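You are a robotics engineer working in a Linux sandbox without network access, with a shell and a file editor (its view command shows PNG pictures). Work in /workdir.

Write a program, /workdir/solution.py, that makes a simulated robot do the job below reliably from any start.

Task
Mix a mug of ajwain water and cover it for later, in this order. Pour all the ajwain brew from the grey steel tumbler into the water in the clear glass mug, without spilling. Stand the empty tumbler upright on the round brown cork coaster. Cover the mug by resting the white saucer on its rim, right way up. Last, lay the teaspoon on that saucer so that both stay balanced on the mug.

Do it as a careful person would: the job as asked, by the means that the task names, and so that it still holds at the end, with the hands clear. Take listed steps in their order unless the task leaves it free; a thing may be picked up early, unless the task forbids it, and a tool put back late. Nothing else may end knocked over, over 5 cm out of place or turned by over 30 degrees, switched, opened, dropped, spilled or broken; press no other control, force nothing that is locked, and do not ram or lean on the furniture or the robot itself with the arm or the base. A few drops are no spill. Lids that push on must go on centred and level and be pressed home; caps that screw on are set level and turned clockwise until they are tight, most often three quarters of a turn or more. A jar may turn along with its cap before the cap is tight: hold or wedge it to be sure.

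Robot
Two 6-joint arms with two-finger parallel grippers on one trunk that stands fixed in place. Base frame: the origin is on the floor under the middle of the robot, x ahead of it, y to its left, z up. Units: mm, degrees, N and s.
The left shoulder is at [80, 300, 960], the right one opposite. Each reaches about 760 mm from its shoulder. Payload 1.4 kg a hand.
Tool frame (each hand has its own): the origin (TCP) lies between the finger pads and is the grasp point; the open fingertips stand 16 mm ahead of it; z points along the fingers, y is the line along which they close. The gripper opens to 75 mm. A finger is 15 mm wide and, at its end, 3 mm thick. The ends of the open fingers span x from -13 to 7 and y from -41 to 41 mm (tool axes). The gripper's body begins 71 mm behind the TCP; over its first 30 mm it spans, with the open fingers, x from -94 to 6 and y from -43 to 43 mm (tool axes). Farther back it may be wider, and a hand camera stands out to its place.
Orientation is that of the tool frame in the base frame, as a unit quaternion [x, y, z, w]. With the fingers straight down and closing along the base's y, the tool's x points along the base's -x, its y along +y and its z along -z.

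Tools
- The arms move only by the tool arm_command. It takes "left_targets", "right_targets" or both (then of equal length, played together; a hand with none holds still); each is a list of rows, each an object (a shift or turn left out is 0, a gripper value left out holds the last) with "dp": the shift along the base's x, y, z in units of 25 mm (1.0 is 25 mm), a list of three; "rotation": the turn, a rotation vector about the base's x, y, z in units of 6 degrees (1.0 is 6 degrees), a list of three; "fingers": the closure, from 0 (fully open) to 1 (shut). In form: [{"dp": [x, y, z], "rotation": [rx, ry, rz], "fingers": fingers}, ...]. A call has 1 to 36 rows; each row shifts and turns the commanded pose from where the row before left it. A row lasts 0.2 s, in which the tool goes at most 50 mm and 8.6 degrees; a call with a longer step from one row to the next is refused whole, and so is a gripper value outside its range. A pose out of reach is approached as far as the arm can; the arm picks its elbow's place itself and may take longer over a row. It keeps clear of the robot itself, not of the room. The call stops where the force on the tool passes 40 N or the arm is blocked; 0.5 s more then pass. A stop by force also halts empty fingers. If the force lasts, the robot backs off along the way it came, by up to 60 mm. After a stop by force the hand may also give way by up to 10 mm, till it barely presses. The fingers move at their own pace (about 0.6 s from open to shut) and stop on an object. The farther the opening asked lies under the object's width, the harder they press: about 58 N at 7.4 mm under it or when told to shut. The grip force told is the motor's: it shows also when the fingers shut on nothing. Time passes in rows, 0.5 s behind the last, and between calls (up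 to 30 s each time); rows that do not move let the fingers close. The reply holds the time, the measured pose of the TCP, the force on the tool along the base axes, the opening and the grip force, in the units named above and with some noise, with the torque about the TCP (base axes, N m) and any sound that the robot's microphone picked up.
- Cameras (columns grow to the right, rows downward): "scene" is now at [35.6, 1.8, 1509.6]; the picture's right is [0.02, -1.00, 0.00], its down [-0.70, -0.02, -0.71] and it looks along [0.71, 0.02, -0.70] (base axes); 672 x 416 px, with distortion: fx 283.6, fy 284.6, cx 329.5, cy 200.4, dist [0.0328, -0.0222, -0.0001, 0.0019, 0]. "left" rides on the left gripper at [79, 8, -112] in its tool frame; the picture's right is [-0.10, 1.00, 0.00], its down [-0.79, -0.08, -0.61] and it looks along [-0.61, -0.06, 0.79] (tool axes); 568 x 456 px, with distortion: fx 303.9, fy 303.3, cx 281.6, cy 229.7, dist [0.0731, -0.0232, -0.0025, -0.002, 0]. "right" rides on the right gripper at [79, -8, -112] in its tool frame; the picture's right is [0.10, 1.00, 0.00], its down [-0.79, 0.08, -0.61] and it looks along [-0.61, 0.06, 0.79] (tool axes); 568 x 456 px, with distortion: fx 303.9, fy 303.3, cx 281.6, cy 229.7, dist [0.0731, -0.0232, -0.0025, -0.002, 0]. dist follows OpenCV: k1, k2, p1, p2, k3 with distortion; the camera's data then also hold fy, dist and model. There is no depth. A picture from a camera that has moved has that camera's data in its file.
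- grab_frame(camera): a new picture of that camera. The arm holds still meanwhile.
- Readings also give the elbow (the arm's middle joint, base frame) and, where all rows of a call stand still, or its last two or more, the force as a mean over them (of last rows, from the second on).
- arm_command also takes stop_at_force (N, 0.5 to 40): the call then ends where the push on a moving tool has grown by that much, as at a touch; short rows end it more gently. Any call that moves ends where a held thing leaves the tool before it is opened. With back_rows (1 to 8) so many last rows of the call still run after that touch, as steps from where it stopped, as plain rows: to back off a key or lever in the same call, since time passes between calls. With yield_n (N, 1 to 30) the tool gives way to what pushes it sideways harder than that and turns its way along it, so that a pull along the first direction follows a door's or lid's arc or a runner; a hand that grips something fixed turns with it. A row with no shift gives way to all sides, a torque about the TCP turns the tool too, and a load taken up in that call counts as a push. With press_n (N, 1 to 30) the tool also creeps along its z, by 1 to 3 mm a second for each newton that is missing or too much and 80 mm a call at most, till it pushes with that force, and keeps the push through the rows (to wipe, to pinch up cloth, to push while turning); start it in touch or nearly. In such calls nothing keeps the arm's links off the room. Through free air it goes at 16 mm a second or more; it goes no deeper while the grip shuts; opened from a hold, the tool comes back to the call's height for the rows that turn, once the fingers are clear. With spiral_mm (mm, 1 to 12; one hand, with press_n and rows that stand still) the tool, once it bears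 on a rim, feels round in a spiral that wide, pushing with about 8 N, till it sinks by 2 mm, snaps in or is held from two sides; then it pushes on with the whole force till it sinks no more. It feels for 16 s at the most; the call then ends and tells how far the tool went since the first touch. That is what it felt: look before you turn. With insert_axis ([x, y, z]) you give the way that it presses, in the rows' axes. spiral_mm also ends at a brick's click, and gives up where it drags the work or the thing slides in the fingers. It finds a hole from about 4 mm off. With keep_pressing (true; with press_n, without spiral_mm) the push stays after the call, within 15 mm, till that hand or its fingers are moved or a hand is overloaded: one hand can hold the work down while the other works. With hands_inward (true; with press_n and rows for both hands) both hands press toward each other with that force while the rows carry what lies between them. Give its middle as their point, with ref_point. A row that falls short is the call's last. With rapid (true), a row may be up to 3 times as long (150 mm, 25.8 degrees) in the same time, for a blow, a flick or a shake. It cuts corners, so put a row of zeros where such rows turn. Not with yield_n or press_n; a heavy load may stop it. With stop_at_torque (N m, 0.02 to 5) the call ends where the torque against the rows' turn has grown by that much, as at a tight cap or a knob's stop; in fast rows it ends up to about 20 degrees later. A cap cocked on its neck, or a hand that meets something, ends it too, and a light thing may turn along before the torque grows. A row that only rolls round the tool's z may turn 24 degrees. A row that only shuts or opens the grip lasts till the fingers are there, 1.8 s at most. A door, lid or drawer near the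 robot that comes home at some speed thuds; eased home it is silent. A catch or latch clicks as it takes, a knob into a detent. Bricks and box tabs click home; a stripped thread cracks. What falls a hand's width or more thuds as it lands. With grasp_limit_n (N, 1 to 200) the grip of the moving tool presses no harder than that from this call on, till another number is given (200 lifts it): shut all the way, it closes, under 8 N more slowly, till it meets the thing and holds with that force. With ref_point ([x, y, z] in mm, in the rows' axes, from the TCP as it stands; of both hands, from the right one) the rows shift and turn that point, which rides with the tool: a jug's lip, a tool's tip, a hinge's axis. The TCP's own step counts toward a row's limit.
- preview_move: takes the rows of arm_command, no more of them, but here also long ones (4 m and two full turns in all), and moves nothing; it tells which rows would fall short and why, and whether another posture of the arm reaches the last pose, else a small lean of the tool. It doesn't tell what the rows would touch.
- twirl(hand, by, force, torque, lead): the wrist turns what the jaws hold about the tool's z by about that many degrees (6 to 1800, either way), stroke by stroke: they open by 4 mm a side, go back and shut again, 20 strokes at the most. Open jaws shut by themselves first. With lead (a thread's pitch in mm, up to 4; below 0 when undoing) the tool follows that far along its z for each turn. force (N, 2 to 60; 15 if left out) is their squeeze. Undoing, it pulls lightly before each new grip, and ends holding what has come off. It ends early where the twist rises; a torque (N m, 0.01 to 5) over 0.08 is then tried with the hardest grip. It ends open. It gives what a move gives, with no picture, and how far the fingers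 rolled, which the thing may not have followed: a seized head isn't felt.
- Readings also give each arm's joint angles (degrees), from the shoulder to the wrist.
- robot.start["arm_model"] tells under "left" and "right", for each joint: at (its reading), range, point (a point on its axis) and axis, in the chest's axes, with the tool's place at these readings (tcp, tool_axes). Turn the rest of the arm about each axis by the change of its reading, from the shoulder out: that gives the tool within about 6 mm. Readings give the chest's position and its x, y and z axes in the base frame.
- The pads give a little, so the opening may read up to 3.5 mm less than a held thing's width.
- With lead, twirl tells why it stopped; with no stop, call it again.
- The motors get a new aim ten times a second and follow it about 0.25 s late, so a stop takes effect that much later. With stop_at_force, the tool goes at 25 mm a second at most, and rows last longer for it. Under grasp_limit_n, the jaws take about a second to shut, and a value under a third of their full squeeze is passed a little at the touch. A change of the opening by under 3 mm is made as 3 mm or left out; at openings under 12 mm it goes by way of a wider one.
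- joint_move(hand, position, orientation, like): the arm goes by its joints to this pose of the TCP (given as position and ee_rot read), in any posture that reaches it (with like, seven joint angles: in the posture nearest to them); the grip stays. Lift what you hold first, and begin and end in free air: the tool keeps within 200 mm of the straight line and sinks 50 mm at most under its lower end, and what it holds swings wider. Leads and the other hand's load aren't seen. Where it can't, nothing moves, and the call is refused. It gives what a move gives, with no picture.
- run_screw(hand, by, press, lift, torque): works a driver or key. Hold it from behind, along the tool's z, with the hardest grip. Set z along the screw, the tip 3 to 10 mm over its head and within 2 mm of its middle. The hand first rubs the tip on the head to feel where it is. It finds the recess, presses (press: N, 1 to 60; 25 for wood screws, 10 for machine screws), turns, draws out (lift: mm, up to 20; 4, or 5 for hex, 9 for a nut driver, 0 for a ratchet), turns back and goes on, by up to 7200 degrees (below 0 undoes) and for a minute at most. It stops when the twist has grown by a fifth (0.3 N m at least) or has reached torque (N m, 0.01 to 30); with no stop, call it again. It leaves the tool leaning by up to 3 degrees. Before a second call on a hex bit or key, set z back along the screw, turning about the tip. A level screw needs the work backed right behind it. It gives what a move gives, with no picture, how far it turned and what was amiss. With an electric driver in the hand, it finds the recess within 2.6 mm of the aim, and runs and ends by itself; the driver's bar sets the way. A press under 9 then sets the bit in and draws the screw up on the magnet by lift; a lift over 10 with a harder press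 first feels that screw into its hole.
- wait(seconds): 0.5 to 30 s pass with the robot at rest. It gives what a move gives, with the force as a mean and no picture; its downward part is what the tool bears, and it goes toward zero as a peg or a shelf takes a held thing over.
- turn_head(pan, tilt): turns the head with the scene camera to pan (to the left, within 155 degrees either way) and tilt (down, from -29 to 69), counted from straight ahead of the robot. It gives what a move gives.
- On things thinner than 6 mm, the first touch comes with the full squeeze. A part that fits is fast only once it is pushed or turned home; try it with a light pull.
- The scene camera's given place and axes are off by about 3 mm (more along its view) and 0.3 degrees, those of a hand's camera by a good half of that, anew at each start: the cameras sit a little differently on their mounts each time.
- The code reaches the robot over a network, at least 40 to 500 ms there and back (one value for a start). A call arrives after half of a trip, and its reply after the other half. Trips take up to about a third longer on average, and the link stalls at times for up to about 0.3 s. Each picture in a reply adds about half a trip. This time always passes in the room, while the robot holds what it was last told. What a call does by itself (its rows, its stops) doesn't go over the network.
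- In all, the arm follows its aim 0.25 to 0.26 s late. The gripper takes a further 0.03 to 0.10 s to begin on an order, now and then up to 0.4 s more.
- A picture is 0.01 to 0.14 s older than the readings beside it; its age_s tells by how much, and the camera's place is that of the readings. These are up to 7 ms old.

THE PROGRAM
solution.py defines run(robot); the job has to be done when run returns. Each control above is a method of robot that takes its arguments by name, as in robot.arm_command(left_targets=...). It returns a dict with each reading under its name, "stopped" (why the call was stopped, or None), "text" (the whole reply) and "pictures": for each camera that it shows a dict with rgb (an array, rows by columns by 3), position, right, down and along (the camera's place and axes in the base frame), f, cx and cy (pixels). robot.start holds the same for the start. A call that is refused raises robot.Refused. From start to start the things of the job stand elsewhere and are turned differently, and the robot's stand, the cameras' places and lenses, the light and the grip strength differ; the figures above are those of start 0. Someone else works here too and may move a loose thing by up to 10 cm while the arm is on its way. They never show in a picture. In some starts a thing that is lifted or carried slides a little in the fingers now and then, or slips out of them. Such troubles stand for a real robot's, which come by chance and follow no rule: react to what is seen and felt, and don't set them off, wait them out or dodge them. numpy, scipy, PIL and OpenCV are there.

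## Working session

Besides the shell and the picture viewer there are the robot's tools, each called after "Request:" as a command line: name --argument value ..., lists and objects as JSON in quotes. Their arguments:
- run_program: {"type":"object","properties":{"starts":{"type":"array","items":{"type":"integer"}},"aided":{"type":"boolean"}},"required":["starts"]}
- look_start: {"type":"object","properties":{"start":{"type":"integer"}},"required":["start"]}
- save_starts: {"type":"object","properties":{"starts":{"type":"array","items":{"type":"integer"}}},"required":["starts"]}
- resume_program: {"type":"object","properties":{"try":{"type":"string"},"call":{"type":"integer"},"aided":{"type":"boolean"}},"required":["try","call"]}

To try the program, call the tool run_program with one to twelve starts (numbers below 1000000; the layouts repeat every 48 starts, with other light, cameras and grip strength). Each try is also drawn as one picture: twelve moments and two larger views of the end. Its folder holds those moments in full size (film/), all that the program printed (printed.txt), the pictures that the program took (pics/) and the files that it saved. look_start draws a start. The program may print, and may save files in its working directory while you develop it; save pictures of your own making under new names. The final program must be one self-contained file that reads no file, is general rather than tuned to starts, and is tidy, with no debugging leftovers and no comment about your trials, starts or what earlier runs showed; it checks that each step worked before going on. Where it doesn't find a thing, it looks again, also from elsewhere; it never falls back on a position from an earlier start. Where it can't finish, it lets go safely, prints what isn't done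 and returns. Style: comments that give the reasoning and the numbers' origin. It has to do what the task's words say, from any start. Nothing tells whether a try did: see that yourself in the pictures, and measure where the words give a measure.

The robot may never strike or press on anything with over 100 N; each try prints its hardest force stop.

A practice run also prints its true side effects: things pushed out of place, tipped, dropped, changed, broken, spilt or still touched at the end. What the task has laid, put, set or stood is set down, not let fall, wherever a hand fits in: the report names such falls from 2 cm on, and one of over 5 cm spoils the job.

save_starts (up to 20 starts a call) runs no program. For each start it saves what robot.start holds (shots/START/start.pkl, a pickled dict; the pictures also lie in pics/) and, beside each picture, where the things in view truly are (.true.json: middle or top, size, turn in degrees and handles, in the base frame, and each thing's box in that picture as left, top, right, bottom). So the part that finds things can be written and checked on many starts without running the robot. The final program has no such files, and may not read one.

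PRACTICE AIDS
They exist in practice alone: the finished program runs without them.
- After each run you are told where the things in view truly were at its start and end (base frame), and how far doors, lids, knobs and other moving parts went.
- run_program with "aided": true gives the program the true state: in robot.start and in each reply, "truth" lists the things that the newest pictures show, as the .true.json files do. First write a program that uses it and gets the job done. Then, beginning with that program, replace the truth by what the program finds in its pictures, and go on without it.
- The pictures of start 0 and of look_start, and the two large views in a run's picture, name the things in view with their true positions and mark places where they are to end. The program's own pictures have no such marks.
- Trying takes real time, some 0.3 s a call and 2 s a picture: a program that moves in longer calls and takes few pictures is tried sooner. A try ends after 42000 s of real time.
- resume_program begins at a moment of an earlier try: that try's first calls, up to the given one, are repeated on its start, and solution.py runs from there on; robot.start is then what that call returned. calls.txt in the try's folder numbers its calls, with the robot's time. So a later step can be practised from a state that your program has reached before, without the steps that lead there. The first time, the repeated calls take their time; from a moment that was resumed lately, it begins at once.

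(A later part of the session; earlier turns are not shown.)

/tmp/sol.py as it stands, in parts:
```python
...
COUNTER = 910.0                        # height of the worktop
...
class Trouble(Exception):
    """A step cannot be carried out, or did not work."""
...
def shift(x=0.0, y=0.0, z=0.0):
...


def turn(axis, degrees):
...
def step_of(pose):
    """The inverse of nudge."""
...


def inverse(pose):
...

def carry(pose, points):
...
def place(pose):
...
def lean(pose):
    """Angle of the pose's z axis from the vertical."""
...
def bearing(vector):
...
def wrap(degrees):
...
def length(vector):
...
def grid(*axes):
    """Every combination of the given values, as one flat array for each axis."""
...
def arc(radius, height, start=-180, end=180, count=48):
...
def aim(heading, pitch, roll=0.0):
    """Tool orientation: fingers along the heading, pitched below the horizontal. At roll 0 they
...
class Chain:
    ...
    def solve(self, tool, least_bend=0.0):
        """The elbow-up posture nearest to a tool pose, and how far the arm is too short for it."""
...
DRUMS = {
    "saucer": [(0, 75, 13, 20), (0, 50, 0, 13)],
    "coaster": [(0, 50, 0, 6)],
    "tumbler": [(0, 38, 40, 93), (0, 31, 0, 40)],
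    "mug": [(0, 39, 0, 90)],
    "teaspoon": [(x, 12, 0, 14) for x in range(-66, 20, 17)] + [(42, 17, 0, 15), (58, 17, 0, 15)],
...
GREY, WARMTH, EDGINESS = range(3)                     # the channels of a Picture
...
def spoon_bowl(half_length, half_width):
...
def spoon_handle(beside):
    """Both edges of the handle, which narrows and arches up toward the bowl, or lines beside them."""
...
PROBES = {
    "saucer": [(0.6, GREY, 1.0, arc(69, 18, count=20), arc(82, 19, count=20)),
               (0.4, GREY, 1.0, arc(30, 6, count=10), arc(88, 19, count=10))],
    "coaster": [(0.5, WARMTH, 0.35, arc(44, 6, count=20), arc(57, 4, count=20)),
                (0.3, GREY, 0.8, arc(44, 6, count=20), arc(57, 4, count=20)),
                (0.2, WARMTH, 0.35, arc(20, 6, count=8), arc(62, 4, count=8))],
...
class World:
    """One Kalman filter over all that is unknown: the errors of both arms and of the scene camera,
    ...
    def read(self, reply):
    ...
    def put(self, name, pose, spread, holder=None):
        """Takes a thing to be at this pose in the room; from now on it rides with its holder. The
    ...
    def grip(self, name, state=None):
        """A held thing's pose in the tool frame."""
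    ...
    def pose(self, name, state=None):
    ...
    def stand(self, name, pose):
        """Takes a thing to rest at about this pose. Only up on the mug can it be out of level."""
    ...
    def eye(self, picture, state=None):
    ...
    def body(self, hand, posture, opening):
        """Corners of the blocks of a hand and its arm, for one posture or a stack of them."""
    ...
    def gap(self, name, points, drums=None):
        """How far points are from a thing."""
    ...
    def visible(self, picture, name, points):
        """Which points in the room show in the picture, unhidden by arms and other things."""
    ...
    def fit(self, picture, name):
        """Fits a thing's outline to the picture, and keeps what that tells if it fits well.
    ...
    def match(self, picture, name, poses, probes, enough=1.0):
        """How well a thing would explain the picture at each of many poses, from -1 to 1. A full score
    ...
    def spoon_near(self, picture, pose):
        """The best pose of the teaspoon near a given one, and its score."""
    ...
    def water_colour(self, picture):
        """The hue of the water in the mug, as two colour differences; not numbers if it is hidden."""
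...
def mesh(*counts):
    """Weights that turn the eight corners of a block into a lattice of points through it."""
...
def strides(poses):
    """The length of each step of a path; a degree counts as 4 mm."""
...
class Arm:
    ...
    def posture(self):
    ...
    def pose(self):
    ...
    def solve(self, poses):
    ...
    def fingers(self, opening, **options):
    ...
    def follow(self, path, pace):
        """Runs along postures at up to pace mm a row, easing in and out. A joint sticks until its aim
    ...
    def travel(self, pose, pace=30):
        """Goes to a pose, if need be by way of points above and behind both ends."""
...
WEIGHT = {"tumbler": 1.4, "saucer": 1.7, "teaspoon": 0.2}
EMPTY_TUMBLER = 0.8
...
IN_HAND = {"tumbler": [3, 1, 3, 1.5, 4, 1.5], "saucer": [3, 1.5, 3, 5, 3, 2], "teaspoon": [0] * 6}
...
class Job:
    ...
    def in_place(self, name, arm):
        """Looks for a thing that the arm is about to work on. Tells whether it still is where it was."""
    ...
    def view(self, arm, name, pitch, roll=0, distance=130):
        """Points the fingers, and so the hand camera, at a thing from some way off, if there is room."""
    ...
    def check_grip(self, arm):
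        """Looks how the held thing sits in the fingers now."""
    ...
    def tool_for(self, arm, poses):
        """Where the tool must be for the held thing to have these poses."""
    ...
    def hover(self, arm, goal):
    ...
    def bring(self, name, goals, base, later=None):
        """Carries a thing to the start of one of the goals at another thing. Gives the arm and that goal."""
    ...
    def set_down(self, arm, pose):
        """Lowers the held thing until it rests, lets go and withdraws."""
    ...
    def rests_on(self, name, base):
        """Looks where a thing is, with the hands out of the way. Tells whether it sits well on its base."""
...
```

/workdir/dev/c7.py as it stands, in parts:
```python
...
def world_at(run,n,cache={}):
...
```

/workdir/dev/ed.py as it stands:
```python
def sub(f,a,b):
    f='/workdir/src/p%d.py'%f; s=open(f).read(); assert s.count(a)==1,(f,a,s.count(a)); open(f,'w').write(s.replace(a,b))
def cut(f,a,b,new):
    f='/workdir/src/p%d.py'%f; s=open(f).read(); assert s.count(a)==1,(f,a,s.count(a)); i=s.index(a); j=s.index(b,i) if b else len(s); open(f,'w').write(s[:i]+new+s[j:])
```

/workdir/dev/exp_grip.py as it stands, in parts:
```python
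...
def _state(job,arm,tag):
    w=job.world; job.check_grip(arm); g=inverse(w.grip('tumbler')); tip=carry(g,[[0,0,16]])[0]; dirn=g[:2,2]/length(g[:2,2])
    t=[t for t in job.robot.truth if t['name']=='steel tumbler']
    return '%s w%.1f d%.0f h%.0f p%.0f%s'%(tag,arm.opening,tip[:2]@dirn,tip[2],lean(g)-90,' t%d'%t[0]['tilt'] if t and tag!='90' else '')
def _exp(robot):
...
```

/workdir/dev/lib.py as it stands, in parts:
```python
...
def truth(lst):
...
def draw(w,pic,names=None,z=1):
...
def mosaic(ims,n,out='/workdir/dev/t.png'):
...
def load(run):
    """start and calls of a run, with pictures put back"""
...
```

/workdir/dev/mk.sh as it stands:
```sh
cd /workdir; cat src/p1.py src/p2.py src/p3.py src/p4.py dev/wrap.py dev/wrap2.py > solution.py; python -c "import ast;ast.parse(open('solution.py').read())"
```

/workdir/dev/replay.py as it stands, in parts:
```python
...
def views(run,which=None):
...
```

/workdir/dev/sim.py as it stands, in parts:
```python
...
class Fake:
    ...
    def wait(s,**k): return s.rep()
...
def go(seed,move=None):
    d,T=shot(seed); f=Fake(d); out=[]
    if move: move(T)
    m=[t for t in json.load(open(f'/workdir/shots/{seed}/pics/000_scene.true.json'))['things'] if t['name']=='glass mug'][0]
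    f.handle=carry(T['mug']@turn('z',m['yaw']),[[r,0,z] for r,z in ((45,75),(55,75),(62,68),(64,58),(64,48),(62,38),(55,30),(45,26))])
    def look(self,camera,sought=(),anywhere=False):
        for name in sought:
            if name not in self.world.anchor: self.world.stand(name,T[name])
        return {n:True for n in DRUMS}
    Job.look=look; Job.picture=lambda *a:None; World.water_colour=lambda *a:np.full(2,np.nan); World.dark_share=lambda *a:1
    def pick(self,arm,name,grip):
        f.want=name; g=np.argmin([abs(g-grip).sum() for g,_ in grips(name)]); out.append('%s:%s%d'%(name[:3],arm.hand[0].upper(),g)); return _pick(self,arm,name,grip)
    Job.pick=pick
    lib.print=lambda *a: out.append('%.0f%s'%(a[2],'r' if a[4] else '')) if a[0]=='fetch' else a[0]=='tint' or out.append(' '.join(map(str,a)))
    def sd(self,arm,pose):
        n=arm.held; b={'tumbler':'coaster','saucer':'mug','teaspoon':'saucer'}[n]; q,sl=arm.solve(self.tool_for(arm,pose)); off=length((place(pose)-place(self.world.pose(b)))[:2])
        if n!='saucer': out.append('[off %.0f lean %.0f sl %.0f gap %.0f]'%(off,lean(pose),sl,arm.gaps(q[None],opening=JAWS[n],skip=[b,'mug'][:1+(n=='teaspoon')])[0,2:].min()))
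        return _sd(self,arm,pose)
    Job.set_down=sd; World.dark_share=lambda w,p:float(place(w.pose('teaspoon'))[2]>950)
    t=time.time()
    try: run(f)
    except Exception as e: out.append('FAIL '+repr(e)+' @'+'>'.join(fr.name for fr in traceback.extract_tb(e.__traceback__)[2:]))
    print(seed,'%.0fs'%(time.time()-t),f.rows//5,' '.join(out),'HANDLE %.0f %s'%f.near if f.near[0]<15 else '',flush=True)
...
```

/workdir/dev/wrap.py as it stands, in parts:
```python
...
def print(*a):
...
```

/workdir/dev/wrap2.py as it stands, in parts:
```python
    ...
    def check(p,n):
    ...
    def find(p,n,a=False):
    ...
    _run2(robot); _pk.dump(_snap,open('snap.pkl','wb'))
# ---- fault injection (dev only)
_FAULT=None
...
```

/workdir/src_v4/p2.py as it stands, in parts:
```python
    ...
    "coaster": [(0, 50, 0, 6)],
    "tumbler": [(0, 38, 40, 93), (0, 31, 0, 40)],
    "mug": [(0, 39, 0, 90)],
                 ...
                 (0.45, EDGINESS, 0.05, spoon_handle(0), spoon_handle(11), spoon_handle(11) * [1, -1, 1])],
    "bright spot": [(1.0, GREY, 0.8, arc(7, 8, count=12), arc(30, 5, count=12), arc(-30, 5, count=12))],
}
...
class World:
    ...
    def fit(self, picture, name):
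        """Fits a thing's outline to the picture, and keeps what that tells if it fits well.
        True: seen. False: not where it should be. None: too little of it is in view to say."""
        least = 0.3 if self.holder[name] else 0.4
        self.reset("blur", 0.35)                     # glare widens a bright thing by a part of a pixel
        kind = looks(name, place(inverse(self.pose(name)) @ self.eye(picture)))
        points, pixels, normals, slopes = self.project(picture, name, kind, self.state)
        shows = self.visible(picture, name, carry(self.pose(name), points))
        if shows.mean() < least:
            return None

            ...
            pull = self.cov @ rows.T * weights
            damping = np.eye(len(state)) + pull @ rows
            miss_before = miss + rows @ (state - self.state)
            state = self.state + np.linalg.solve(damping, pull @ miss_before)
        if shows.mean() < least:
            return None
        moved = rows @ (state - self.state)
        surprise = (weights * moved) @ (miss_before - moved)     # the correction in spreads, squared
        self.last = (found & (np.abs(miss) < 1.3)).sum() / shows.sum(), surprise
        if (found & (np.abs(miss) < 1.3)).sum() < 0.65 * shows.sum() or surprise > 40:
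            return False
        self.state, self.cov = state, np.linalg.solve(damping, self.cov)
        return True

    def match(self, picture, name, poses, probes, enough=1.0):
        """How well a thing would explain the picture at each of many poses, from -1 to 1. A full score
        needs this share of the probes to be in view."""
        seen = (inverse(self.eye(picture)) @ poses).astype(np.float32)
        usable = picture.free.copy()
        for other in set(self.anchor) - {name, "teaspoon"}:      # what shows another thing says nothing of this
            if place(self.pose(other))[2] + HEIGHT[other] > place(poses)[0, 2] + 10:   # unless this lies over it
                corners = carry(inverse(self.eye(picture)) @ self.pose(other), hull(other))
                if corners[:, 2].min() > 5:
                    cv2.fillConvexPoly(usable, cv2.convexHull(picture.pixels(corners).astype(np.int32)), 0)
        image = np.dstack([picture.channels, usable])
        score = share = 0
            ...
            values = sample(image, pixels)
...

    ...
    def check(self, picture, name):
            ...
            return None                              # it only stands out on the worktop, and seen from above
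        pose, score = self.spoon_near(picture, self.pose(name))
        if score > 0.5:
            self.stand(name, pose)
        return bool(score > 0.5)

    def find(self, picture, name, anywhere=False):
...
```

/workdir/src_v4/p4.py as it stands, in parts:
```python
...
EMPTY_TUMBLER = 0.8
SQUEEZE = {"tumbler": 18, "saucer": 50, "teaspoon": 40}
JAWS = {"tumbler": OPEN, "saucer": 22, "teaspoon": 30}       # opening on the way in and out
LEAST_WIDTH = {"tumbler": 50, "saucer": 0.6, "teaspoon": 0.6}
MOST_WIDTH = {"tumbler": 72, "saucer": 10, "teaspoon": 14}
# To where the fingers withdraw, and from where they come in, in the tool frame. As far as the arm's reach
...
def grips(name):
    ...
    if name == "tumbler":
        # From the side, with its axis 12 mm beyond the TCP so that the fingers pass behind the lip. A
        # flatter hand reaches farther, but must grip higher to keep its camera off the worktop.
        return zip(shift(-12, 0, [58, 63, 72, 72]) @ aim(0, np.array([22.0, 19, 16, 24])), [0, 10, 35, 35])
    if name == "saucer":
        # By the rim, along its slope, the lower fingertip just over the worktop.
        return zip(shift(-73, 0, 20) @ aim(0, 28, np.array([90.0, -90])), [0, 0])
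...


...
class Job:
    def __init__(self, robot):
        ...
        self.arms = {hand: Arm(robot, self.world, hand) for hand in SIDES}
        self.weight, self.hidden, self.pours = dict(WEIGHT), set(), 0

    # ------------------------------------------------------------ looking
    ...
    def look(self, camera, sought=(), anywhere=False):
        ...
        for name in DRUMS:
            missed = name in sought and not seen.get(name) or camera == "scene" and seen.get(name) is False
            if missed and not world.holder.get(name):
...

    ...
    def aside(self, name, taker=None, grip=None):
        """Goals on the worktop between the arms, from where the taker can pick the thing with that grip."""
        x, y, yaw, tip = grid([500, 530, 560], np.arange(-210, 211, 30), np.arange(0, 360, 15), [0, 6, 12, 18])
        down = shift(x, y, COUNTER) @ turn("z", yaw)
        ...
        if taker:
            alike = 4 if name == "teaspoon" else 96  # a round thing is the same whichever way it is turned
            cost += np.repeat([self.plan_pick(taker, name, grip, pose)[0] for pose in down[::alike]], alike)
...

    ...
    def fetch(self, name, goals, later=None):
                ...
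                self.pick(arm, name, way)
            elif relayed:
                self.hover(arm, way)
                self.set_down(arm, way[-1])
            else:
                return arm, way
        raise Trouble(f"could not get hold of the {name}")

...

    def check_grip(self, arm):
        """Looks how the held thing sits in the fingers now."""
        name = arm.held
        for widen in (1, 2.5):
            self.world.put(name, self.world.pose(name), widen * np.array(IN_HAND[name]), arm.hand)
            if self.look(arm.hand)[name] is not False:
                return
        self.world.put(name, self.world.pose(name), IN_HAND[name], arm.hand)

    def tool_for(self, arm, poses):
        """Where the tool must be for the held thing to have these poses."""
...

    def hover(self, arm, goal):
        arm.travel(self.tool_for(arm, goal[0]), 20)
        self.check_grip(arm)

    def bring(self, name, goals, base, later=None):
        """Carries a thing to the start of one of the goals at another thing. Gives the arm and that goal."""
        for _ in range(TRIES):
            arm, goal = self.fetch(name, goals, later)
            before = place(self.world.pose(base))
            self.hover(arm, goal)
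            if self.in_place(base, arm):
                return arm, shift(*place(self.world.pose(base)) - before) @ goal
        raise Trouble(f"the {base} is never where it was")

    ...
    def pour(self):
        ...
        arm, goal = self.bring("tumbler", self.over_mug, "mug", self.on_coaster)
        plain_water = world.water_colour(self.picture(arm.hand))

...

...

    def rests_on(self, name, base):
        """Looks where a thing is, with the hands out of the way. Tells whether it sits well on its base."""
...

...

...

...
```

```bash
cd /workdir/dev; python c12.py 017_start19 54 67 left; cat c6.py | head -20; python - <<'EOF'
from lib import *
s,log=pickle.load(open('/workdir/runs/017_start19/log.pkl','rb'))
for n in (55,57,59,61,63,65):
    r=log[n-1][2]; print(n,r['left_joint angles'],r['left_ft_torque'],r.get('sound'))
print(log[64][2]['text'][:600]); print(np.array([np.r_[25*np.array(r['dp']),6*np.array(r.get('rotation',[0,0,0]))] for r in log[64][1]['left_targets'][:9]]))
EOF
python pic.py 017_start34 3 0.62 158 159 164 165 189 233
```

```text
55 arm_c 143.3 w 64.2 f 15.7 F [-8.3, 4.1, -4.0] [ 627.  -72. 1093.]  
57 arm_c 148.9 w 64.2 f 15.3 F [-0.7, 1.1, -0.9] [ 636.  -60. 1098.]  
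59 arm_c 156.6 w 63.9 f 14.5 F [-8.1, 2.6, -2.5] [ 641.  -42. 1102.]  
61 arm_c 163.9 w 63.9 f 14.2 F [5.2, -2.1, 1.0] [ 648.  -26. 1095.]  
63 arm_c 166.9 w 63.9 f 14.6 F [-9.4, 1.7, -4.0] [ 652.  -29. 1101.]  
64 wait 170.7 w 63.9 f 14.4 F [-9.1, 2.1, -3.1] [ 652.  -29. 1105.]  
65 arm_c 172.6 w 63.9 f 14.0 F [9.3, -2.8, 0.3] [ 651.  -31. 1095.]  
66 arm_c 179.0 w 63.9 f 14.2 F [7.8, -3.6, 1.1] [ 591.  -59. 1109.]  
67 arm_c 183.8 w 63.9 f 14.4 F [-0.8, 0.6, 1.2] [ 529.  -72. 1055.]  
from lib import *
s,log=load(sys.argv[1]); w=World(s); lo,hi=int(sys.argv[2]),int(sys.argv[3]); h=sys.argv[4]
cmd={k:read_pose(s,k) for k in SIDES}
np.set_printoptions(precision=1)
for i,(k,kw,r) in enumerate(log):
    if k=='arm_command':
        hh='left' if 'left_targets' in kw else 'right'
        for row in kw[hh+'_targets']:
            p=place(cmd[hh])+25*np.array(row.get('dp',[0,0,0])); cmd[hh]=nudge(np.r_[0,0,0,6*np.array(row.get('rotation',[0,0,0]))])@cmd[hh]; cmd[hh][:3,3]=p
        if r['stopped']: cmd[hh]=read_pose(r,hh)
    if lo<=i+1<=hi and h+'_position' in r and k=='arm_command':
        w.read(r); c=w.chain[h].solve(cmd[h])[0]; print(i+1,r['clock'],'n%d'%len(kw.get(h+'_targets',[])),'pos',r[h+'_position'],'q',w.posture[h],'c-q',c-w.posture[h],r[h+'_wrist_force'],r[h+'_ft_torque'])
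55 [29.0, 47.0, 0.0, 44.8, 15.5, 83.5, 47.6] [0.01, -0.11, 0.01] None
57 [24.8, 48.8, 0.0, 44.5, 12.4, 72.9, 59.7] [0.05, -0.01, -0.01] None
59 [19.7, 53.3, 0.0, 41.0, 10.5, 57.4, 78.6] [0.07, -0.01, 0.04] None
61 [16.6, 55.6, 0.0, 46.4, -1.5, 47.6, 101.2] [0.07, 0.04, 0.07] None
63 [16.3, 61.1, 0.0, 37.0, 0.1, 43.8, 103.9] [0.06, -0.07, 0.04] None
65 [16.5, 61.7, 0.0, 34.9, 4.2, 44.3, 101.2] [0.01, 0.06, 0.05] None
clock: 172.6
left_position: [651.2, -30.8, 1094.8]
left_ee_rot: [-0.296, 0.692, -0.657, 0.048]
left_wrist_force: [9.3, -2.8, 0.3]
left_ft_torque: [0.01, 0.06, 0.05]
left_grip_width: 63.9
left_grip_force: 14.0
left_joint angles: [16.5, 61.7, 0.0, 34.9, 4.2, 44.3, 101.2]
left_elbow: [302.2, 227.9, 1084.9]
right_position: [218.4, -480.9, 1051.0]
right_ee_rot: [0.414, 0.901, -0.047, 0.117]
right_wrist_force: [0.7, -0.2, -0.1]
right_ft_torque: [-0.03, -0.03, -0.03]
right_grip_width: 75.0
right_grip_force: 0.1
right_joint angles: [-49.2, -8.3, 0.0, 95.1, 78.7, 89.4, 0.3]
right_elbow: [48.0, -286.2, 
[[-0.12 -0.02  0.83 -0.   -0.18 -0.03]
 [-0.19 -0.03  2.42 -0.   -0.51 -0.04]
 [-0.36 -0.03  3.99 -0.   -0.85 -0.06]
 [-0.16 -1.15  2.91  0.46 -1.06  0.25]
 [-0.68 -3.16  2.19  1.33 -1.4   0.77]
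 [-2.83 -3.56  2.69  1.56 -1.65  0.2 ]
 [-2.06 -1.52  2.97  1.84 -1.88  0.42]
 [-3.69 -1.3   8.36  1.81 -2.56  0.58]
 [-1.22 -2.17 -1.82  2.29 -1.86  0.63]]
```

View /workdir/dev/t.png

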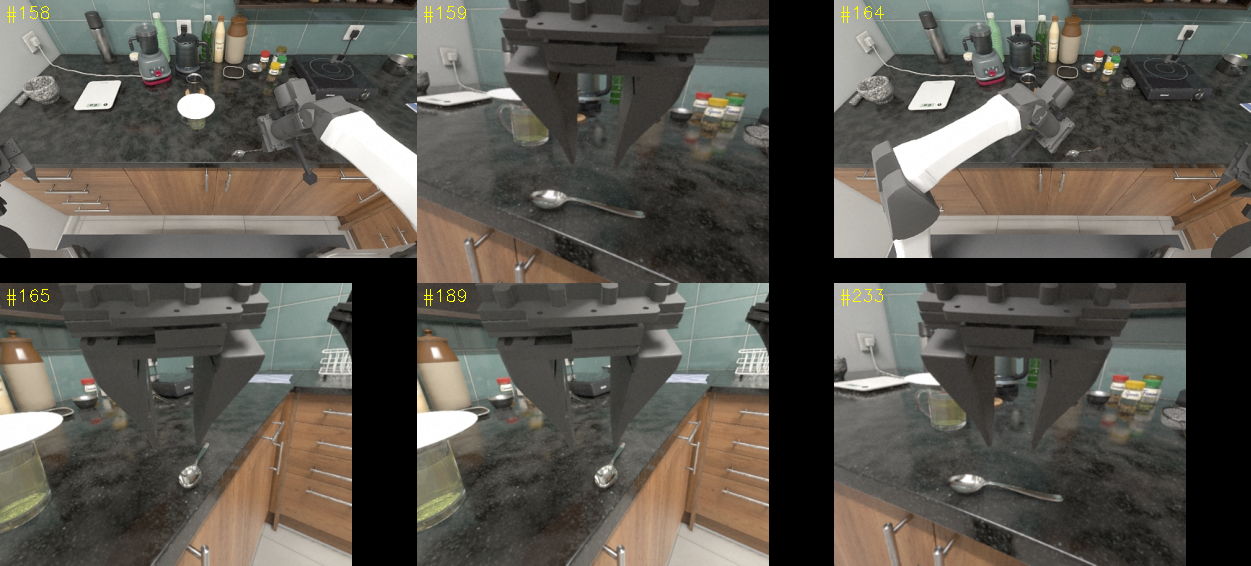

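```bash
cd /workdir/dev; cat > c14.py <<'EOF'
from replay import *
out=[]
HP=[(1.0,)+PROBES['teaspoon'][2][1:]]; BP=[(p[0]/0.55,)+p[1:] for p in PROBES['teaspoon'][:2]]
for run in sorted(glob.glob('/workdir/runs/01[4-7]*'))[int(sys.argv[1])::2]:
    name=os.path.basename(run); k=0
    for n,w,pic,r in views(name):
        if 'teaspoon' not in w.anchor or w.holder['teaspoon'] or not r.get('truth'): continue
        T=truth(r['truth'])
        if 'teaspoon' not in T or T['teaspoon'][2,3]>915: continue
        k+=1
        if pic.camera=='scene' and k%3: continue
        off=np.mean([place(w.pose(m))-place(T[m]) for m in T if m!='teaspoon' and not w.holder[m] and length(place(w.pose(m))-place(T[m]))<15] or [np.zeros(3)],0); off[2]=0
        P=shift(*off)@T['teaspoon']; P[2,3]=COUNTER
        pts=carry(P,np.vstack([spoon_handle(4),spoon_bowl(28,20)])); sight=place(w.eye(pic))-place(P); vis=w.visible(pic,'teaspoon',pts).mean()
        if sight[2]<0.42*length(sight) or vis<0.8: continue
        P,sc=w.spoon_near(pic,P)
        a,dx,dy=grid(np.arange(0,360,3),[-4,0,4],[-4,0,4]); Q=P@shift(50+dx,dy)@turn('z',a)@shift(-50)
        hs=w.match(pic,'teaspoon',Q,HP,0.6); wrong=np.abs(wrap(a))>25
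        out.append((name[:3]+name[9:],n,pic.camera,sc,w.match(pic,'teaspoon',P[None],BP)[0],w.match(pic,'teaspoon',P[None],HP,.6)[0],hs[~wrong].max(),hs[wrong].max(),vis))
pickle.dump(out,open('/tmp/c14_%s.pkl'%sys.argv[1],'wb'))
EOF
export OMP_NUM_THREADS=1; (timeout 560 python c14.py 0 & timeout 560 python c14.py 1; wait); python - <<'EOF'
import pickle,numpy as np
o=pickle.load(open('/tmp/c14_0.pkl','rb'))+pickle.load(open('/tmp/c14_1.pkl','rb'))
np.set_printoptions(precision=2,suppress=True)
for cam in ('scene','hand'):
    a=np.array([x[3:] for x in o if (x[2]=='scene')==(cam=='scene')]); print(cam,len(a))
    for k,nm in enumerate(('total','bowl','handle','best true','best wrong')): print('  ',nm,np.percentile(a[:,k],[0,2,10,50,90,98,100]))
    print('   margin',np.percentile(a[:,3]-a[:,4],[0,2,10,50,90]))
for x in sorted(o,key=lambda x:x[6]-x[7])[:10]: print(x[:3],np.array(x[3:]))
EOF
```

```text
scene 131
   total [0.59 0.69 0.77 0.96 0.99 0.99 1.  ]
   bowl [0.17 0.3  0.51 0.91 0.97 0.98 0.99]
   handle [0.7  0.78 0.89 1.   1.   1.   1.  ]
   best true [0.72 0.85 0.91 1.   1.   1.   1.  ]
   best wrong [0.06 0.11 0.16 0.27 0.44 0.5  0.58]
   margin [0.27 0.39 0.51 0.71 0.84]
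hand 117
   total [0.69 0.77 0.82 0.9  0.95 0.98 0.99]
   bowl [0.   0.18 0.38 0.83 0.91 0.94 0.95]
   handle [0.42 0.6  0.77 0.95 1.   1.   1.  ]
   best true [0.61 0.67 0.88 0.98 1.   1.   1.  ]
   best wrong [0.14 0.14 0.18 0.29 0.48 0.69 0.77]
   margin [0.15 0.2  0.41 0.67 0.8 ]
('01730', 271, 'left') [0.76 0.71 0.75 0.81 0.66 1.  ]
('01730', 345, 'left') [0.79 0.72 0.88 0.88 0.7  1.  ]
('01730', 240, 'right') [0.9  0.81 0.88 0.88 0.7  1.  ]
('01534', 125, 'right') [0.97 0.38 0.99 1.   0.77 0.89]
('01730', 67, 'scene') [0.59 0.46 0.7  0.72 0.45 1.  ]
('01734', 177, 'left') [0.91 0.94 0.52 0.62 0.34 0.83]
('01730', 235, 'left') [0.77 0.78 0.69 0.89 0.57 1.  ]
('01730', 258, 'scene') [0.71 0.56 0.89 0.9  0.58 1.  ]
('01734', 236, 'right') [0.98 0.43 1.   1.   0.68 0.89]
('01630', 193, 'right') [0.84 0.78 0.42 0.61 0.27 0.97]
```

```bash
cd /workdir; grep -h -c "force on the tool" runs/01[3-8]*/dev.txt | tr '\n' ' '; grep "arm_command stopped" runs/01[3-8]*/dev.txt | grep -v "left the tool" | cut -c1-150; cd dev; python c6.py 017_start19 59 66 left | cut -c1-220; python - <<'EOF'
from c7 import *
for n in (62,64,65):
    w,r=world_at('017_start19',n); T=w.pose('tumbler'); M=w.pose('mug')
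    pts=carry(T,np.vstack([arc(38,93,count=72),arc(33,82,count=72)])); b=w.body('left',w.posture['left'],64)
    print(n,'lean',lean(T),'tumbler-mug gap',w.gap('mug',pts).min(),'hand-mug',w.gap('mug',(mesh(6,6,6)@b).reshape(-1,3)).min(),'lowest',b[...,2].min(),'highest',b[...,2].max(),'far x',b[...,0].max())
EOF
```

```text
0 0 0 0 0 0 0 0 0 0 0 0 4 0 0 0 0 0 0 0 0 2 0 0 0 0 0 0 0 0 runs/015_start30/dev.txt:   [88] arm_command stopped=stopped in row 5 (left hand): the force on the tool passed its limit at 43 N (the readings are fr
runs/015_start30/dev.txt:   [103] arm_command stopped=stopped in row 10 (left hand): the force on the tool passed its limit at 42 N (the readings are 
runs/017_start19/dev.txt:   [65] arm_command stopped=stopped in row 6 (left hand): the force on the tool passed its limit at 40 N (the readings are fr
59 156.6 n31 pos [641.3, -42.4, 1102.1] q [-19.7 -36.5  27.   24.3 -32.7 -78.7] c-q [ 0.1  0.7 -1.5 -0.6 -0.2 -0.4] [-8.1, 2.6, -2.5] [0.07, -0.01, 0.04]
61 163.9 n30 pos [647.6, -25.8, 1095.1] q [ -16.6  -34.3   32.3   12.5  -42.5 -101.2] c-q [ 0.2 -0.3 -0.4 -1.3 -0.6 -0.9] [5.2, -2.1, 1.0] [0.07, 0.04, 0.07]
63 166.9 n8 pos [651.7, -29.2, 1100.6] q [ -16.3  -28.7   22.8   14.1  -46.2 -103.9] c-q [ 0.2  0.8 -3.5  0.5 -0.7 -0.5] [-9.4, 1.7, -4.0] [0.06, -0.07, 0.04]
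65 172.6 n28 pos [651.2, -30.8, 1094.8] q [ -16.5  -28.2   20.9   18.2  -45.6 -101.1] c-q [0. 0. 0. 0. 0. 0.] [9.3, -2.8, 0.3] [0.01, 0.06, 0.05]
66 179.0 n20 pos [590.8, -58.7, 1109.0] q [-26.2 -49.6  38.2  30.6 -20.4 -44.7] c-q [-0.5 -1.9  4.4 -4.6  2.3 -1.3] [7.8, -3.6, 1.1] [0.0, 0.11, -0.06]
62 lean 106.32398645060617 tumbler-mug gap 3.078749628765877 hand-mug 8.996129606549061 lowest 924.6785717388478 highest 1137.985120980183 far x 732.5133912247026
64 lean 108.81111158341109 tumbler-mug gap 12.806304285253532 hand-mug 13.056956236797365 lowest 923.1170812693267 highest 1138.7666475965934 far x 742.6786762911852
65 lean 107.36096644730705 tumbler-mug gap 3.034717473057867 hand-mug 5.8653700348129405 lowest 922.9289214300936 highest 1136.6535136218 far x 741.6173492654013
```

```bash
cd /workdir/dev; cat > c15.py <<'EOF'
from replay import *
def show(w):
    g=inverse(w.grip('tumbler')); tip=carry(g,[[0,0,16]])[0]; dirn=g[:2,2]/length(g[:2,2]); return 'd%.0f h%.0f p%.0f'%(tip[:2]@dirn,tip[2],lean(g)-90)
ims=[]
for run,ns in (('017_start24',[79,85,88,91,94,100,104]),('018_start30',None),('017_start40',None),('017_start19',[106,107])):
    if ns is None: ns=[int(l.split('#')[1].split()[0]) for l in open(glob.glob('/workdir/runs/'+run)[0]+'/dev.txt') if ' tum-' in l and 'scene' not in l][:8]
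    for n,w,pic,r in views(run,ns):
        h=w.holder.get('tumbler')
        if h!=pic.camera: continue
        o=''; P=w.pose('tumbler'); keep=copy.deepcopy((w.state,w.cov))
        for sp in ([3,1,3,1.5,4,1.5],[7.5,2.5,7.5,3.75,10,3.75],[7,1.5,7,2,12,2],[10,1.5,10,2,16,2]):
            w.state,w.cov=copy.deepcopy(keep); w.put('tumbler',P,sp,h); w.last=(0,0); f=w.fit(pic,'tumbler'); o+=' | %s %.2f/%.0f %s'%(f,*w.last,show(w) if f else '')
        print(run[:3],run[9:],n,o); ims.append(draw(w,pic,['tumbler'])[::-1,::-1][60:,100:470].copy())
mosaic([cv2.resize(i,None,fx=.8,fy=.8,interpolation=cv2.INTER_AREA) for i in ims[:8]],4)
EOF
python c15.py
```

```text
017 24 79  | False 0.43/11  | False 0.60/7  | False 0.49/8  | False 0.55/7 
017 24 85  | False 0.38/33  | False 0.30/7  | False 0.42/17  | False 0.41/14 
017 24 88  | False 0.43/24  | False 0.60/8  | False 0.49/10  | False 0.30/11 
017 24 91  | False 0.31/15  | False 0.31/13  | True 0.78/10 d-3 h76 p-10 | True 0.69/5 d-4 h76 p-12
017 24 94  | False 0.43/16  | False 0.33/3  | False 0.38/5  | False 0.36/3 
017 24 100  | False 0.61/20  | False 0.57/10  | False 0.56/18  | False 0.39/7 
017 24 104  | False 0.46/18  | False 0.58/14  | False 0.39/15  | False 0.33/12 
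018 30 46  | False 0.42/24  | True 0.72/6 d4 h39 p18 | False 0.50/8  | False 0.64/4 
018 30 47  | False 0.50/24  | False 0.31/5  | True 0.84/8 d11 h38 p16 | True 0.80/4 d8 h39 p17
018 30 48  | False 0.47/20  | False 0.24/6  | False 0.33/7  | False 0.61/4 
018 30 49  | False 0.43/17  | False 0.33/6  | False 0.46/6  | False 0.34/4 
018 30 100  | False 0.62/0  | True 0.76/0 d3 h58 p14 | True 0.78/0 d3 h58 p14 | True 0.76/0 d3 h58 p14
018 30 110  | True 0.67/4 d3 h64 p9 | True 0.67/1 d2 h65 p9 | False 0.62/1  | True 0.87/2 d2 h53 p2
018 30 159  | True 0.80/7 d-5 h25 p23 | False 0.31/1  | False 0.27/1  | False 0.52/1 
018 30 160  | True 0.76/5 d-3 h25 p23 | False 0.31/1  | False 0.27/1  | False 0.38/2 
017 40 65  | False 0.64/2  | True 0.75/0 d8 h56 p11 | True 0.75/0 d8 h56 p11 | True 0.75/0 d8 h56 p11
017 40 136  | True 0.79/10 d-8 h63 p-0 | False 0.61/2  | False 0.61/2  | False 0.58/8 
017 40 137  | False 0.42/5  | False 0.55/2  | False 0.59/2  | False 0.61/1 
017 40 139  | False 0.45/8  | False 0.59/2  | False 0.61/2  | True 0.67/2 d-7 h65 p13
017 19 106  | False 0.64/2  | False 0.54/2  | True 0.67/6 d2 h52 p20 | False 0.58/3 
017 19 107  | True 0.68/3 d2 h52 p17 | True 0.69/2 d2 h52 p20 | True 0.69/6 d2 h52 p20 | True 0.71/6 d2 h52 p20
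```

View /workdir/dev/t.png

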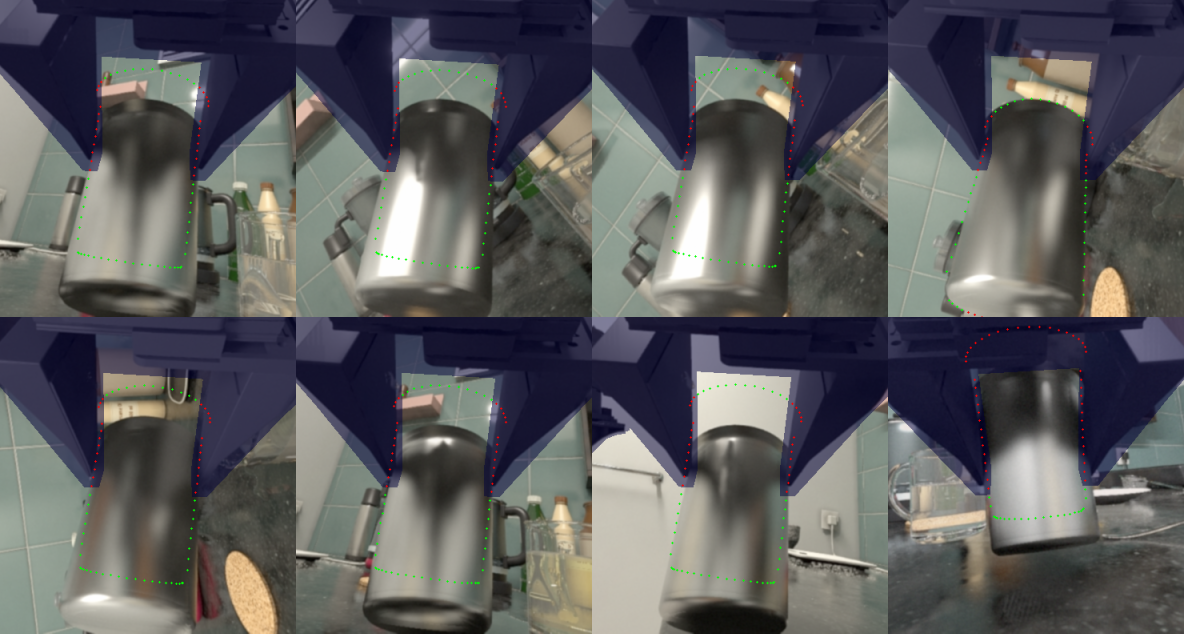

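```bash
cd /workdir/dev; PYTHONPATH=. python - <<'EOF'
from ed import *
# --- fit gives a quality
sub(2,'''        """Fits a thing's outline to the picture, and keeps what that tells if it fits well.
        True: seen. False: not where it should be. None: too little of it is in view to say."""''',
'''        """Fits a thing's outline to the picture, and keeps what that tells if it fits well. Gives the share
        of the outline that fits; 0 if the thing is not where it should be, None if too little of it shows."""''')
cut(2,'''        self.last = (found''','''    def match(''','''        share = (found & (np.abs(miss) < 1.3)).sum() / shows.sum()
        if share < 0.65 or surprise > 40:
            return 0
        self.state, self.cov = state, np.linalg.solve(damping, self.cov)
        return share

    def fit_in_hand(self, picture, name, spread):
        """Follows a held thing. If its outline fits poorly where it was, tries the ways in which it may
        have slid and swivelled between the pads."""
        hand, last = self.holder[name], self.grip(name)
        self.put(name, self.pose(name), spread, hand)
        before = copy.deepcopy(self)
        to_beat = self.check(picture, name)
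        if to_beat is None or to_beat > 0.75:
            return
        to_beat += 0.1
        x, z, swivel = grid([0, 10, -10, 20], [0, 10], [0, 12, -12, 24, 36])
        for seat in shift(x, 0, z + 12) @ turn("y", swivel) @ shift(0, 0, -12) @ last:     # about the fingertips
            trial = copy.deepcopy(before)
            trial.put(name, self.tool(hand) @ seat, spread, hand)
            share = trial.fit(picture, name) or 0
            if share > to_beat:
                self.state, self.cov, self.anchor, to_beat = trial.state, trial.cov, trial.anchor, share + 0.02

''')
sub(2,'''        pose, score = self.spoon_near(picture, self.pose(name))
        if score > 0.5:
            self.stand(name, pose)
        return bool(score > 0.5)
''','''        # The bowl alone scores well, so the handle has to prove itself against every other way round it.
        x, y, yaw = grid([0, -4, 4], [0, -4, 4], np.arange(0, 360, 3))
        poses = self.spoon_near(picture, self.pose(name))[0] @ shift(50 + x, y) @ turn("z", yaw) @ shift(-50)
        handles = self.match(picture, name, poses, PROBES["handle"], enough=0.6)
        pose, score = self.spoon_near(picture, poses[handles.argmax()])
        if min(score, handles.max()) < 0.58:
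            return 0
        self.stand(name, pose)
        return score
''')
sub(2,'''    "bright spot": [(1.0''','''    "handle": [(1.0, EDGINESS, 0.05, spoon_handle(0), spoon_handle(11), spoon_handle(11) * [1, -1, 1])],
    "bright spot": [(1.0''')
sub(4,'''seen.get(name) is False''','''seen.get(name) == 0''')
cut(4,'''    def check_grip(self, arm):''','''    def tool_for(''','''    def check_grip(self, arm):
        """Looks how the held thing sits in the fingers now, and at whatever else is in view."""
        picture = self.picture(arm.hand)
        self.world.fit_in_hand(picture, arm.held, IN_HAND[arm.held])
        for name in DRUMS:
            if name != arm.held:
                self.world.check(picture, name)

''')
cut(4,'''    def hover(self, arm, goal):''','''    def bring(''','''    def hover(self, arm, goal):
        """Carries the held thing to the start of a goal. Tells whether it has kept its seat in the fingers."""
        tool = self.tool_for(arm, goal[0])
        arm.travel(tool, 20)
        self.check_grip(arm)
        return strides(np.stack([tool, self.tool_for(arm, goal[0])]))[0] < 20

''')
sub(4,'''            self.hover(arm, goal)
            if self.in_place(base, arm):''','''            if self.hover(arm, goal) and self.in_place(base, arm):''')
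sub(4,'''        raise Trouble(f"the {base} is never where it was")''','''        raise Trouble(f"the {name} or the {base} keeps shifting")''')
sub(4,'''            elif relayed:
                self.hover(arm, way)
                self.set_down(arm, way[-1])
            else:
                return arm, way
''','''            elif not relayed:
                return arm, way
            elif self.hover(arm, way):
                self.set_down(arm, way[-1])
''')
cut(4,'''        # From the side, with its axis''','''    if name == "saucer":
        # By the rim''','''        # From the side, the fingertips past its axis and the fingers' upper edges under its lip. A flatter hand
        # reaches farther, but must grip higher to keep its camera off the worktop, and the lip then keeps it
        # from going in as deep. The last grip, by the lip alone, leaves room to lean the foot outward.
        beyond, height, pitch = np.array([[7.0, 9, 10, 12], [40, 49, 58, 72], [28, 25, 22, 24]])
        return zip(shift(-beyond, 0, height) @ aim(0, pitch), [0, 20, 45, 90])
''')
sub(4,'''SQUEEZE = {"tumbler": 18,''','''SQUEEZE = {"tumbler": 40,''')
sub(4,'''MOST_WIDTH = {"tumbler": 72,''','''MOST_WIDTH = {"tumbler": 73.5,''')
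sub(4,'''np.arange(0, 360, 15), [0, 6, 12, 18])''','''np.arange(0, 360, 15), [0, 6, 12, 18, 23])''')
sub(4,'''alike = 4 if name == "teaspoon" else 96 ''','''alike = 5 if name == "teaspoon" else 120''')
sub(2,'''(0, 31, 0, 40)]''','''(0, 30, 0, 40)]''')
sub(4,'''        self.weight, self.hidden, self.pours = dict(WEIGHT), set(), 0
''','''        self.weight, self.hidden, self.plain_water, self.pours = dict(WEIGHT), set(), {}, 0
''')
cut(4,'''        plain_water = world.water_colour''','''    def rests_on(''','''        plain_water = self.plain_water.setdefault(arm.hand, world.water_colour(self.picture(arm.hand)))

        def move(poses, pace):
            arm.follow(arm.solve(self.tool_for(arm, poses))[0], pace)

        try:
            move(goal[:6], 14)
            for stretch in (goal[6:8], goal[8:11], goal[11:], goal[-1:]):
                self.check_grip(arm)
                world.load[arm.hand] = np.interp(lean(stretch[-1]), [60, 95], [self.weight["tumbler"], EMPTY_TUMBLER])
                move(stretch, 5)
            self.robot.wait(seconds=3)               # the last of it drains
            self.weight["tumbler"] = EMPTY_TUMBLER
            self.pours += lean(world.pose("tumbler")) > 97
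        finally:
            if arm.held:                             # back the same way, so that drips still land in the mug
                move(goal[lean(goal) < lean(world.pose("tumbler")) + 1][::-1], 12)
        self.check_grip(arm)
        # The brew tints the water. A tumbler that has been upended over the mug twice is empty anyway.
        tint = length(world.water_colour(self.picture(arm.hand)) - plain_water)
        if self.pours < (2 if tint < 0.04 else 1):
            raise Trouble("the brew has not been seen to go into the mug")

''')
s=open('wrap.py').read()
open('wrap.py','w').write(s)
s=open('wrap2.py').read()
print(s[:200])
s=open('wrap.py').read()+open('wrap2.py').read()
EOF
grep -n "w.last\|_look2\|def _ds2" wrap.py wrap2.py replay.py | cut -c1-200
```

```text
def _note(arm, what, name=None, tool=None):
    job=_J[0]; r=job.robot; w=job.world; name=name or arm.held or _J[1]
    if r.truth: r.grab_frame(camera=arm.hand)
    e=''
    if tool is not None:
    
wrap2.py:28:def _look2(self,camera,sought=(),anywhere=False):
wrap2.py:31:        w.last=None; r=chk(p,n)
wrap2.py:32:        if r is not None and n not in q: q[n]='%s%s%s'%(n[:3],'+' if r else '-',('%.2f/%.0f'%w.last) if w.last and (not r or w.last[1]>12 or w.last[0]<.75) else '')
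wrap2.py:51:Job.look=_look2
wrap2.py:53:def _ds2(w,p):
replay.py:35:                w.last=None; f=w.check(pic,m)
replay.py:36:                if f is not None: o+=' %s%s%s'%(m[:3],'+' if f else '-','%.2f'%w.last[0] if w.last else '')
```

```bash
cd /workdir/dev; python - <<'EOF'
s=open('wrap2.py').read()
s=s.replace("""        w.last=None; r=chk(p,n)
        if r is not None and n not in q: q[n]='%s%s%s'%(n[:3],'+' if r else '-',('%.2f/%.0f'%w.last) if w.last and (not r or w.last[1]>12 or w.last[0]<.75) else '')""","""        r=chk(p,n)
        if r is not None and n not in q: q[n]='%s%s%s'%(n[:3],'+' if r else '-','%.2f'%r if 0<r<.75 else '')""")
s=s.replace("# ---- fault injection","""_cg=Job.check_grip
def _cg2(self,arm):
    w=self.world; n=arm.held; b=w.grip(n); _cg(self,arm); d=step_of(w.grip(n)@inverse(b)); o=''
    if n=='tumbler':
        g=inverse(w.grip(n)); tip=carry(g,[[0,0,16]])[0]; dirn=g[:2,2]/length(g[:2,2]); o='d%.0f h%.0f p%.0f'%(tip[:2]@dirn,tip[2],lean(g)-90)
    if n!='teaspoon': print('     #%d grip  %s w%.1f %s %s lean %.0f'%(len(self.robot.log),n[:3],arm.opening,'LOST' if not d.round(6).any() else d.round(),o,lean(w.pose(n))))
Job.check_grip=_cg2
_wc=World.water_colour
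def _wc2(w,p):
    v=_wc(w,p); print('water %.2f %.2f'%tuple(v)); return v
World.water_colour=_wc2
# ---- fault injection""")
open('wrap2.py','w').write(s)
s=open('replay.py').read()
s=s.replace("w.last=None; f=w.check","f=w.check").replace("'%.2f'%w.last[0] if w.last else ''","'%.2f'%f")
open('replay.py','w').write(s)
s=open('sim.py').read()
s=s.replace("Job.look=look;","Job.look=look; Job.check_grip=lambda *a:None;")
open('sim.py','w').write(s)
EOF
cat > c15.py <<'EOF'
from replay import *
def show(w):
    g=inverse(w.grip('tumbler')); tip=carry(g,[[0,0,16]])[0]; dirn=g[:2,2]/length(g[:2,2]); return 'd%.0f h%.0f p%.0f'%(tip[:2]@dirn,tip[2],lean(g)-90)
ims=[]
for run,ns in (('017_start24',[79,85,88,94,100,104]),('018_start30',[46,47,48,49,100,110,159]),('017_start40',[136,137,139]),('017_start19',[62,106])):
    for n,w,pic,r in views(run,ns):
        t=time.time(); b=show(w); w.fit_in_hand(pic,'tumbler',IN_HAND['tumbler']); print(run[:3],run[9:],n,b,'->',show(w),'%.1fs'%(time.time()-t)); ims.append(draw(w,pic,['tumbler'])[::-1,::-1][60:,100:470].copy())
mosaic([cv2.resize(i,None,fx=.56,fy=.56,interpolation=cv2.INTER_AREA) for i in ims],6)
for n,w,pic,r in views('017_start34',[158,159,164,165,170,171,189,192,233,235,236]):
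    b=place(w.pose('teaspoon')); c=w.check(pic,'teaspoon'); f=None if c else w.find(pic,'teaspoon'); print(n,pic.camera,b,c,f,place(w.pose('teaspoon')),'%.0f'%bearing(w.pose('teaspoon')[:3,0]))
EOF
python c15.py
```

```text
017 24 79 d3 h55 p14 -> d1 h80 p-3 2.4s
017 24 85 d3 h55 p14 -> d-4 h75 p-10 2.1s
017 24 88 d3 h55 p14 -> d-4 h75 p-9 3.6s
017 24 94 d3 h55 p14 -> d3 h55 p14 2.7s
017 24 100 d3 h55 p14 -> d-4 h80 p-2 2.8s
017 24 104 d3 h55 p14 -> d-7 h79 p-5 2.0s
018 30 46 d4 h22 p31 -> d10 h41 p20 2.3s
018 30 47 d4 h22 p31 -> d8 h43 p13 2.4s
018 30 48 d4 h22 p31 -> d9 h41 p20 2.2s
018 30 49 d4 h22 p31 -> d12 h41 p20 2.2s
018 30 100 d3 h58 p15 -> d3 h59 p3 2.1s
018 30 110 d5 h59 p10 -> d2 h54 p2 2.2s
018 30 159 d0 h25 p28 -> d-5 h25 p23 0.1s
017 40 136 d-2 h65 p5 -> d-8 h63 p-0 0.1s
017 40 137 d-2 h65 p5 -> d-10 h64 p1 2.5s
017 40 139 d-2 h65 p5 -> d-10 h64 p0 2.0s
017 19 62 d4 h51 p17 -> d5 h51 p16 0.1s
017 19 106 d2 h53 p19 -> d-0 h51 p20 3.0s
158 scene [ 418.86 -185.05  910.  ] None True [ 417.53 -184.69  910.  ] 96
159 right [387.41 -94.9  910.  ] 0.8734415 None [ 422.93 -177.44  910.  ] 103
164 scene [394.52 -85.07 910.  ] None True [ 419.18 -184.24  910.  ] 104
165 left [ 419.26 -184.89  910.  ] None False [ 419.26 -184.89  910.  ] 104
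170 scene [ 416.98 -183.76  910.  ] None True [ 417.13 -184.66  910.  ] 95
171 right [388.09 -95.8  910.  ] 0.8649625 None [ 421.64 -177.84  910.  ] 103
189 left [393.06 -91.24 910.  ] 0.9458275 None [ 416.18 -178.52  910.  ] 99
192 left [391.96 -82.28 910.  ] 0.9265836 None [ 421.91 -179.53  910.  ] 104
233 right [387.93 -93.29 910.  ] 0.877602 None [ 421.35 -178.85  910.  ] 103
235 scene [ 420.99 -179.12  910.  ] None False [ 420.99 -179.12  910.  ] 103
236 right [389.66 -96.6  910.  ] 0.9794031 None [ 417.11 -173.09  910.  ] 107
```

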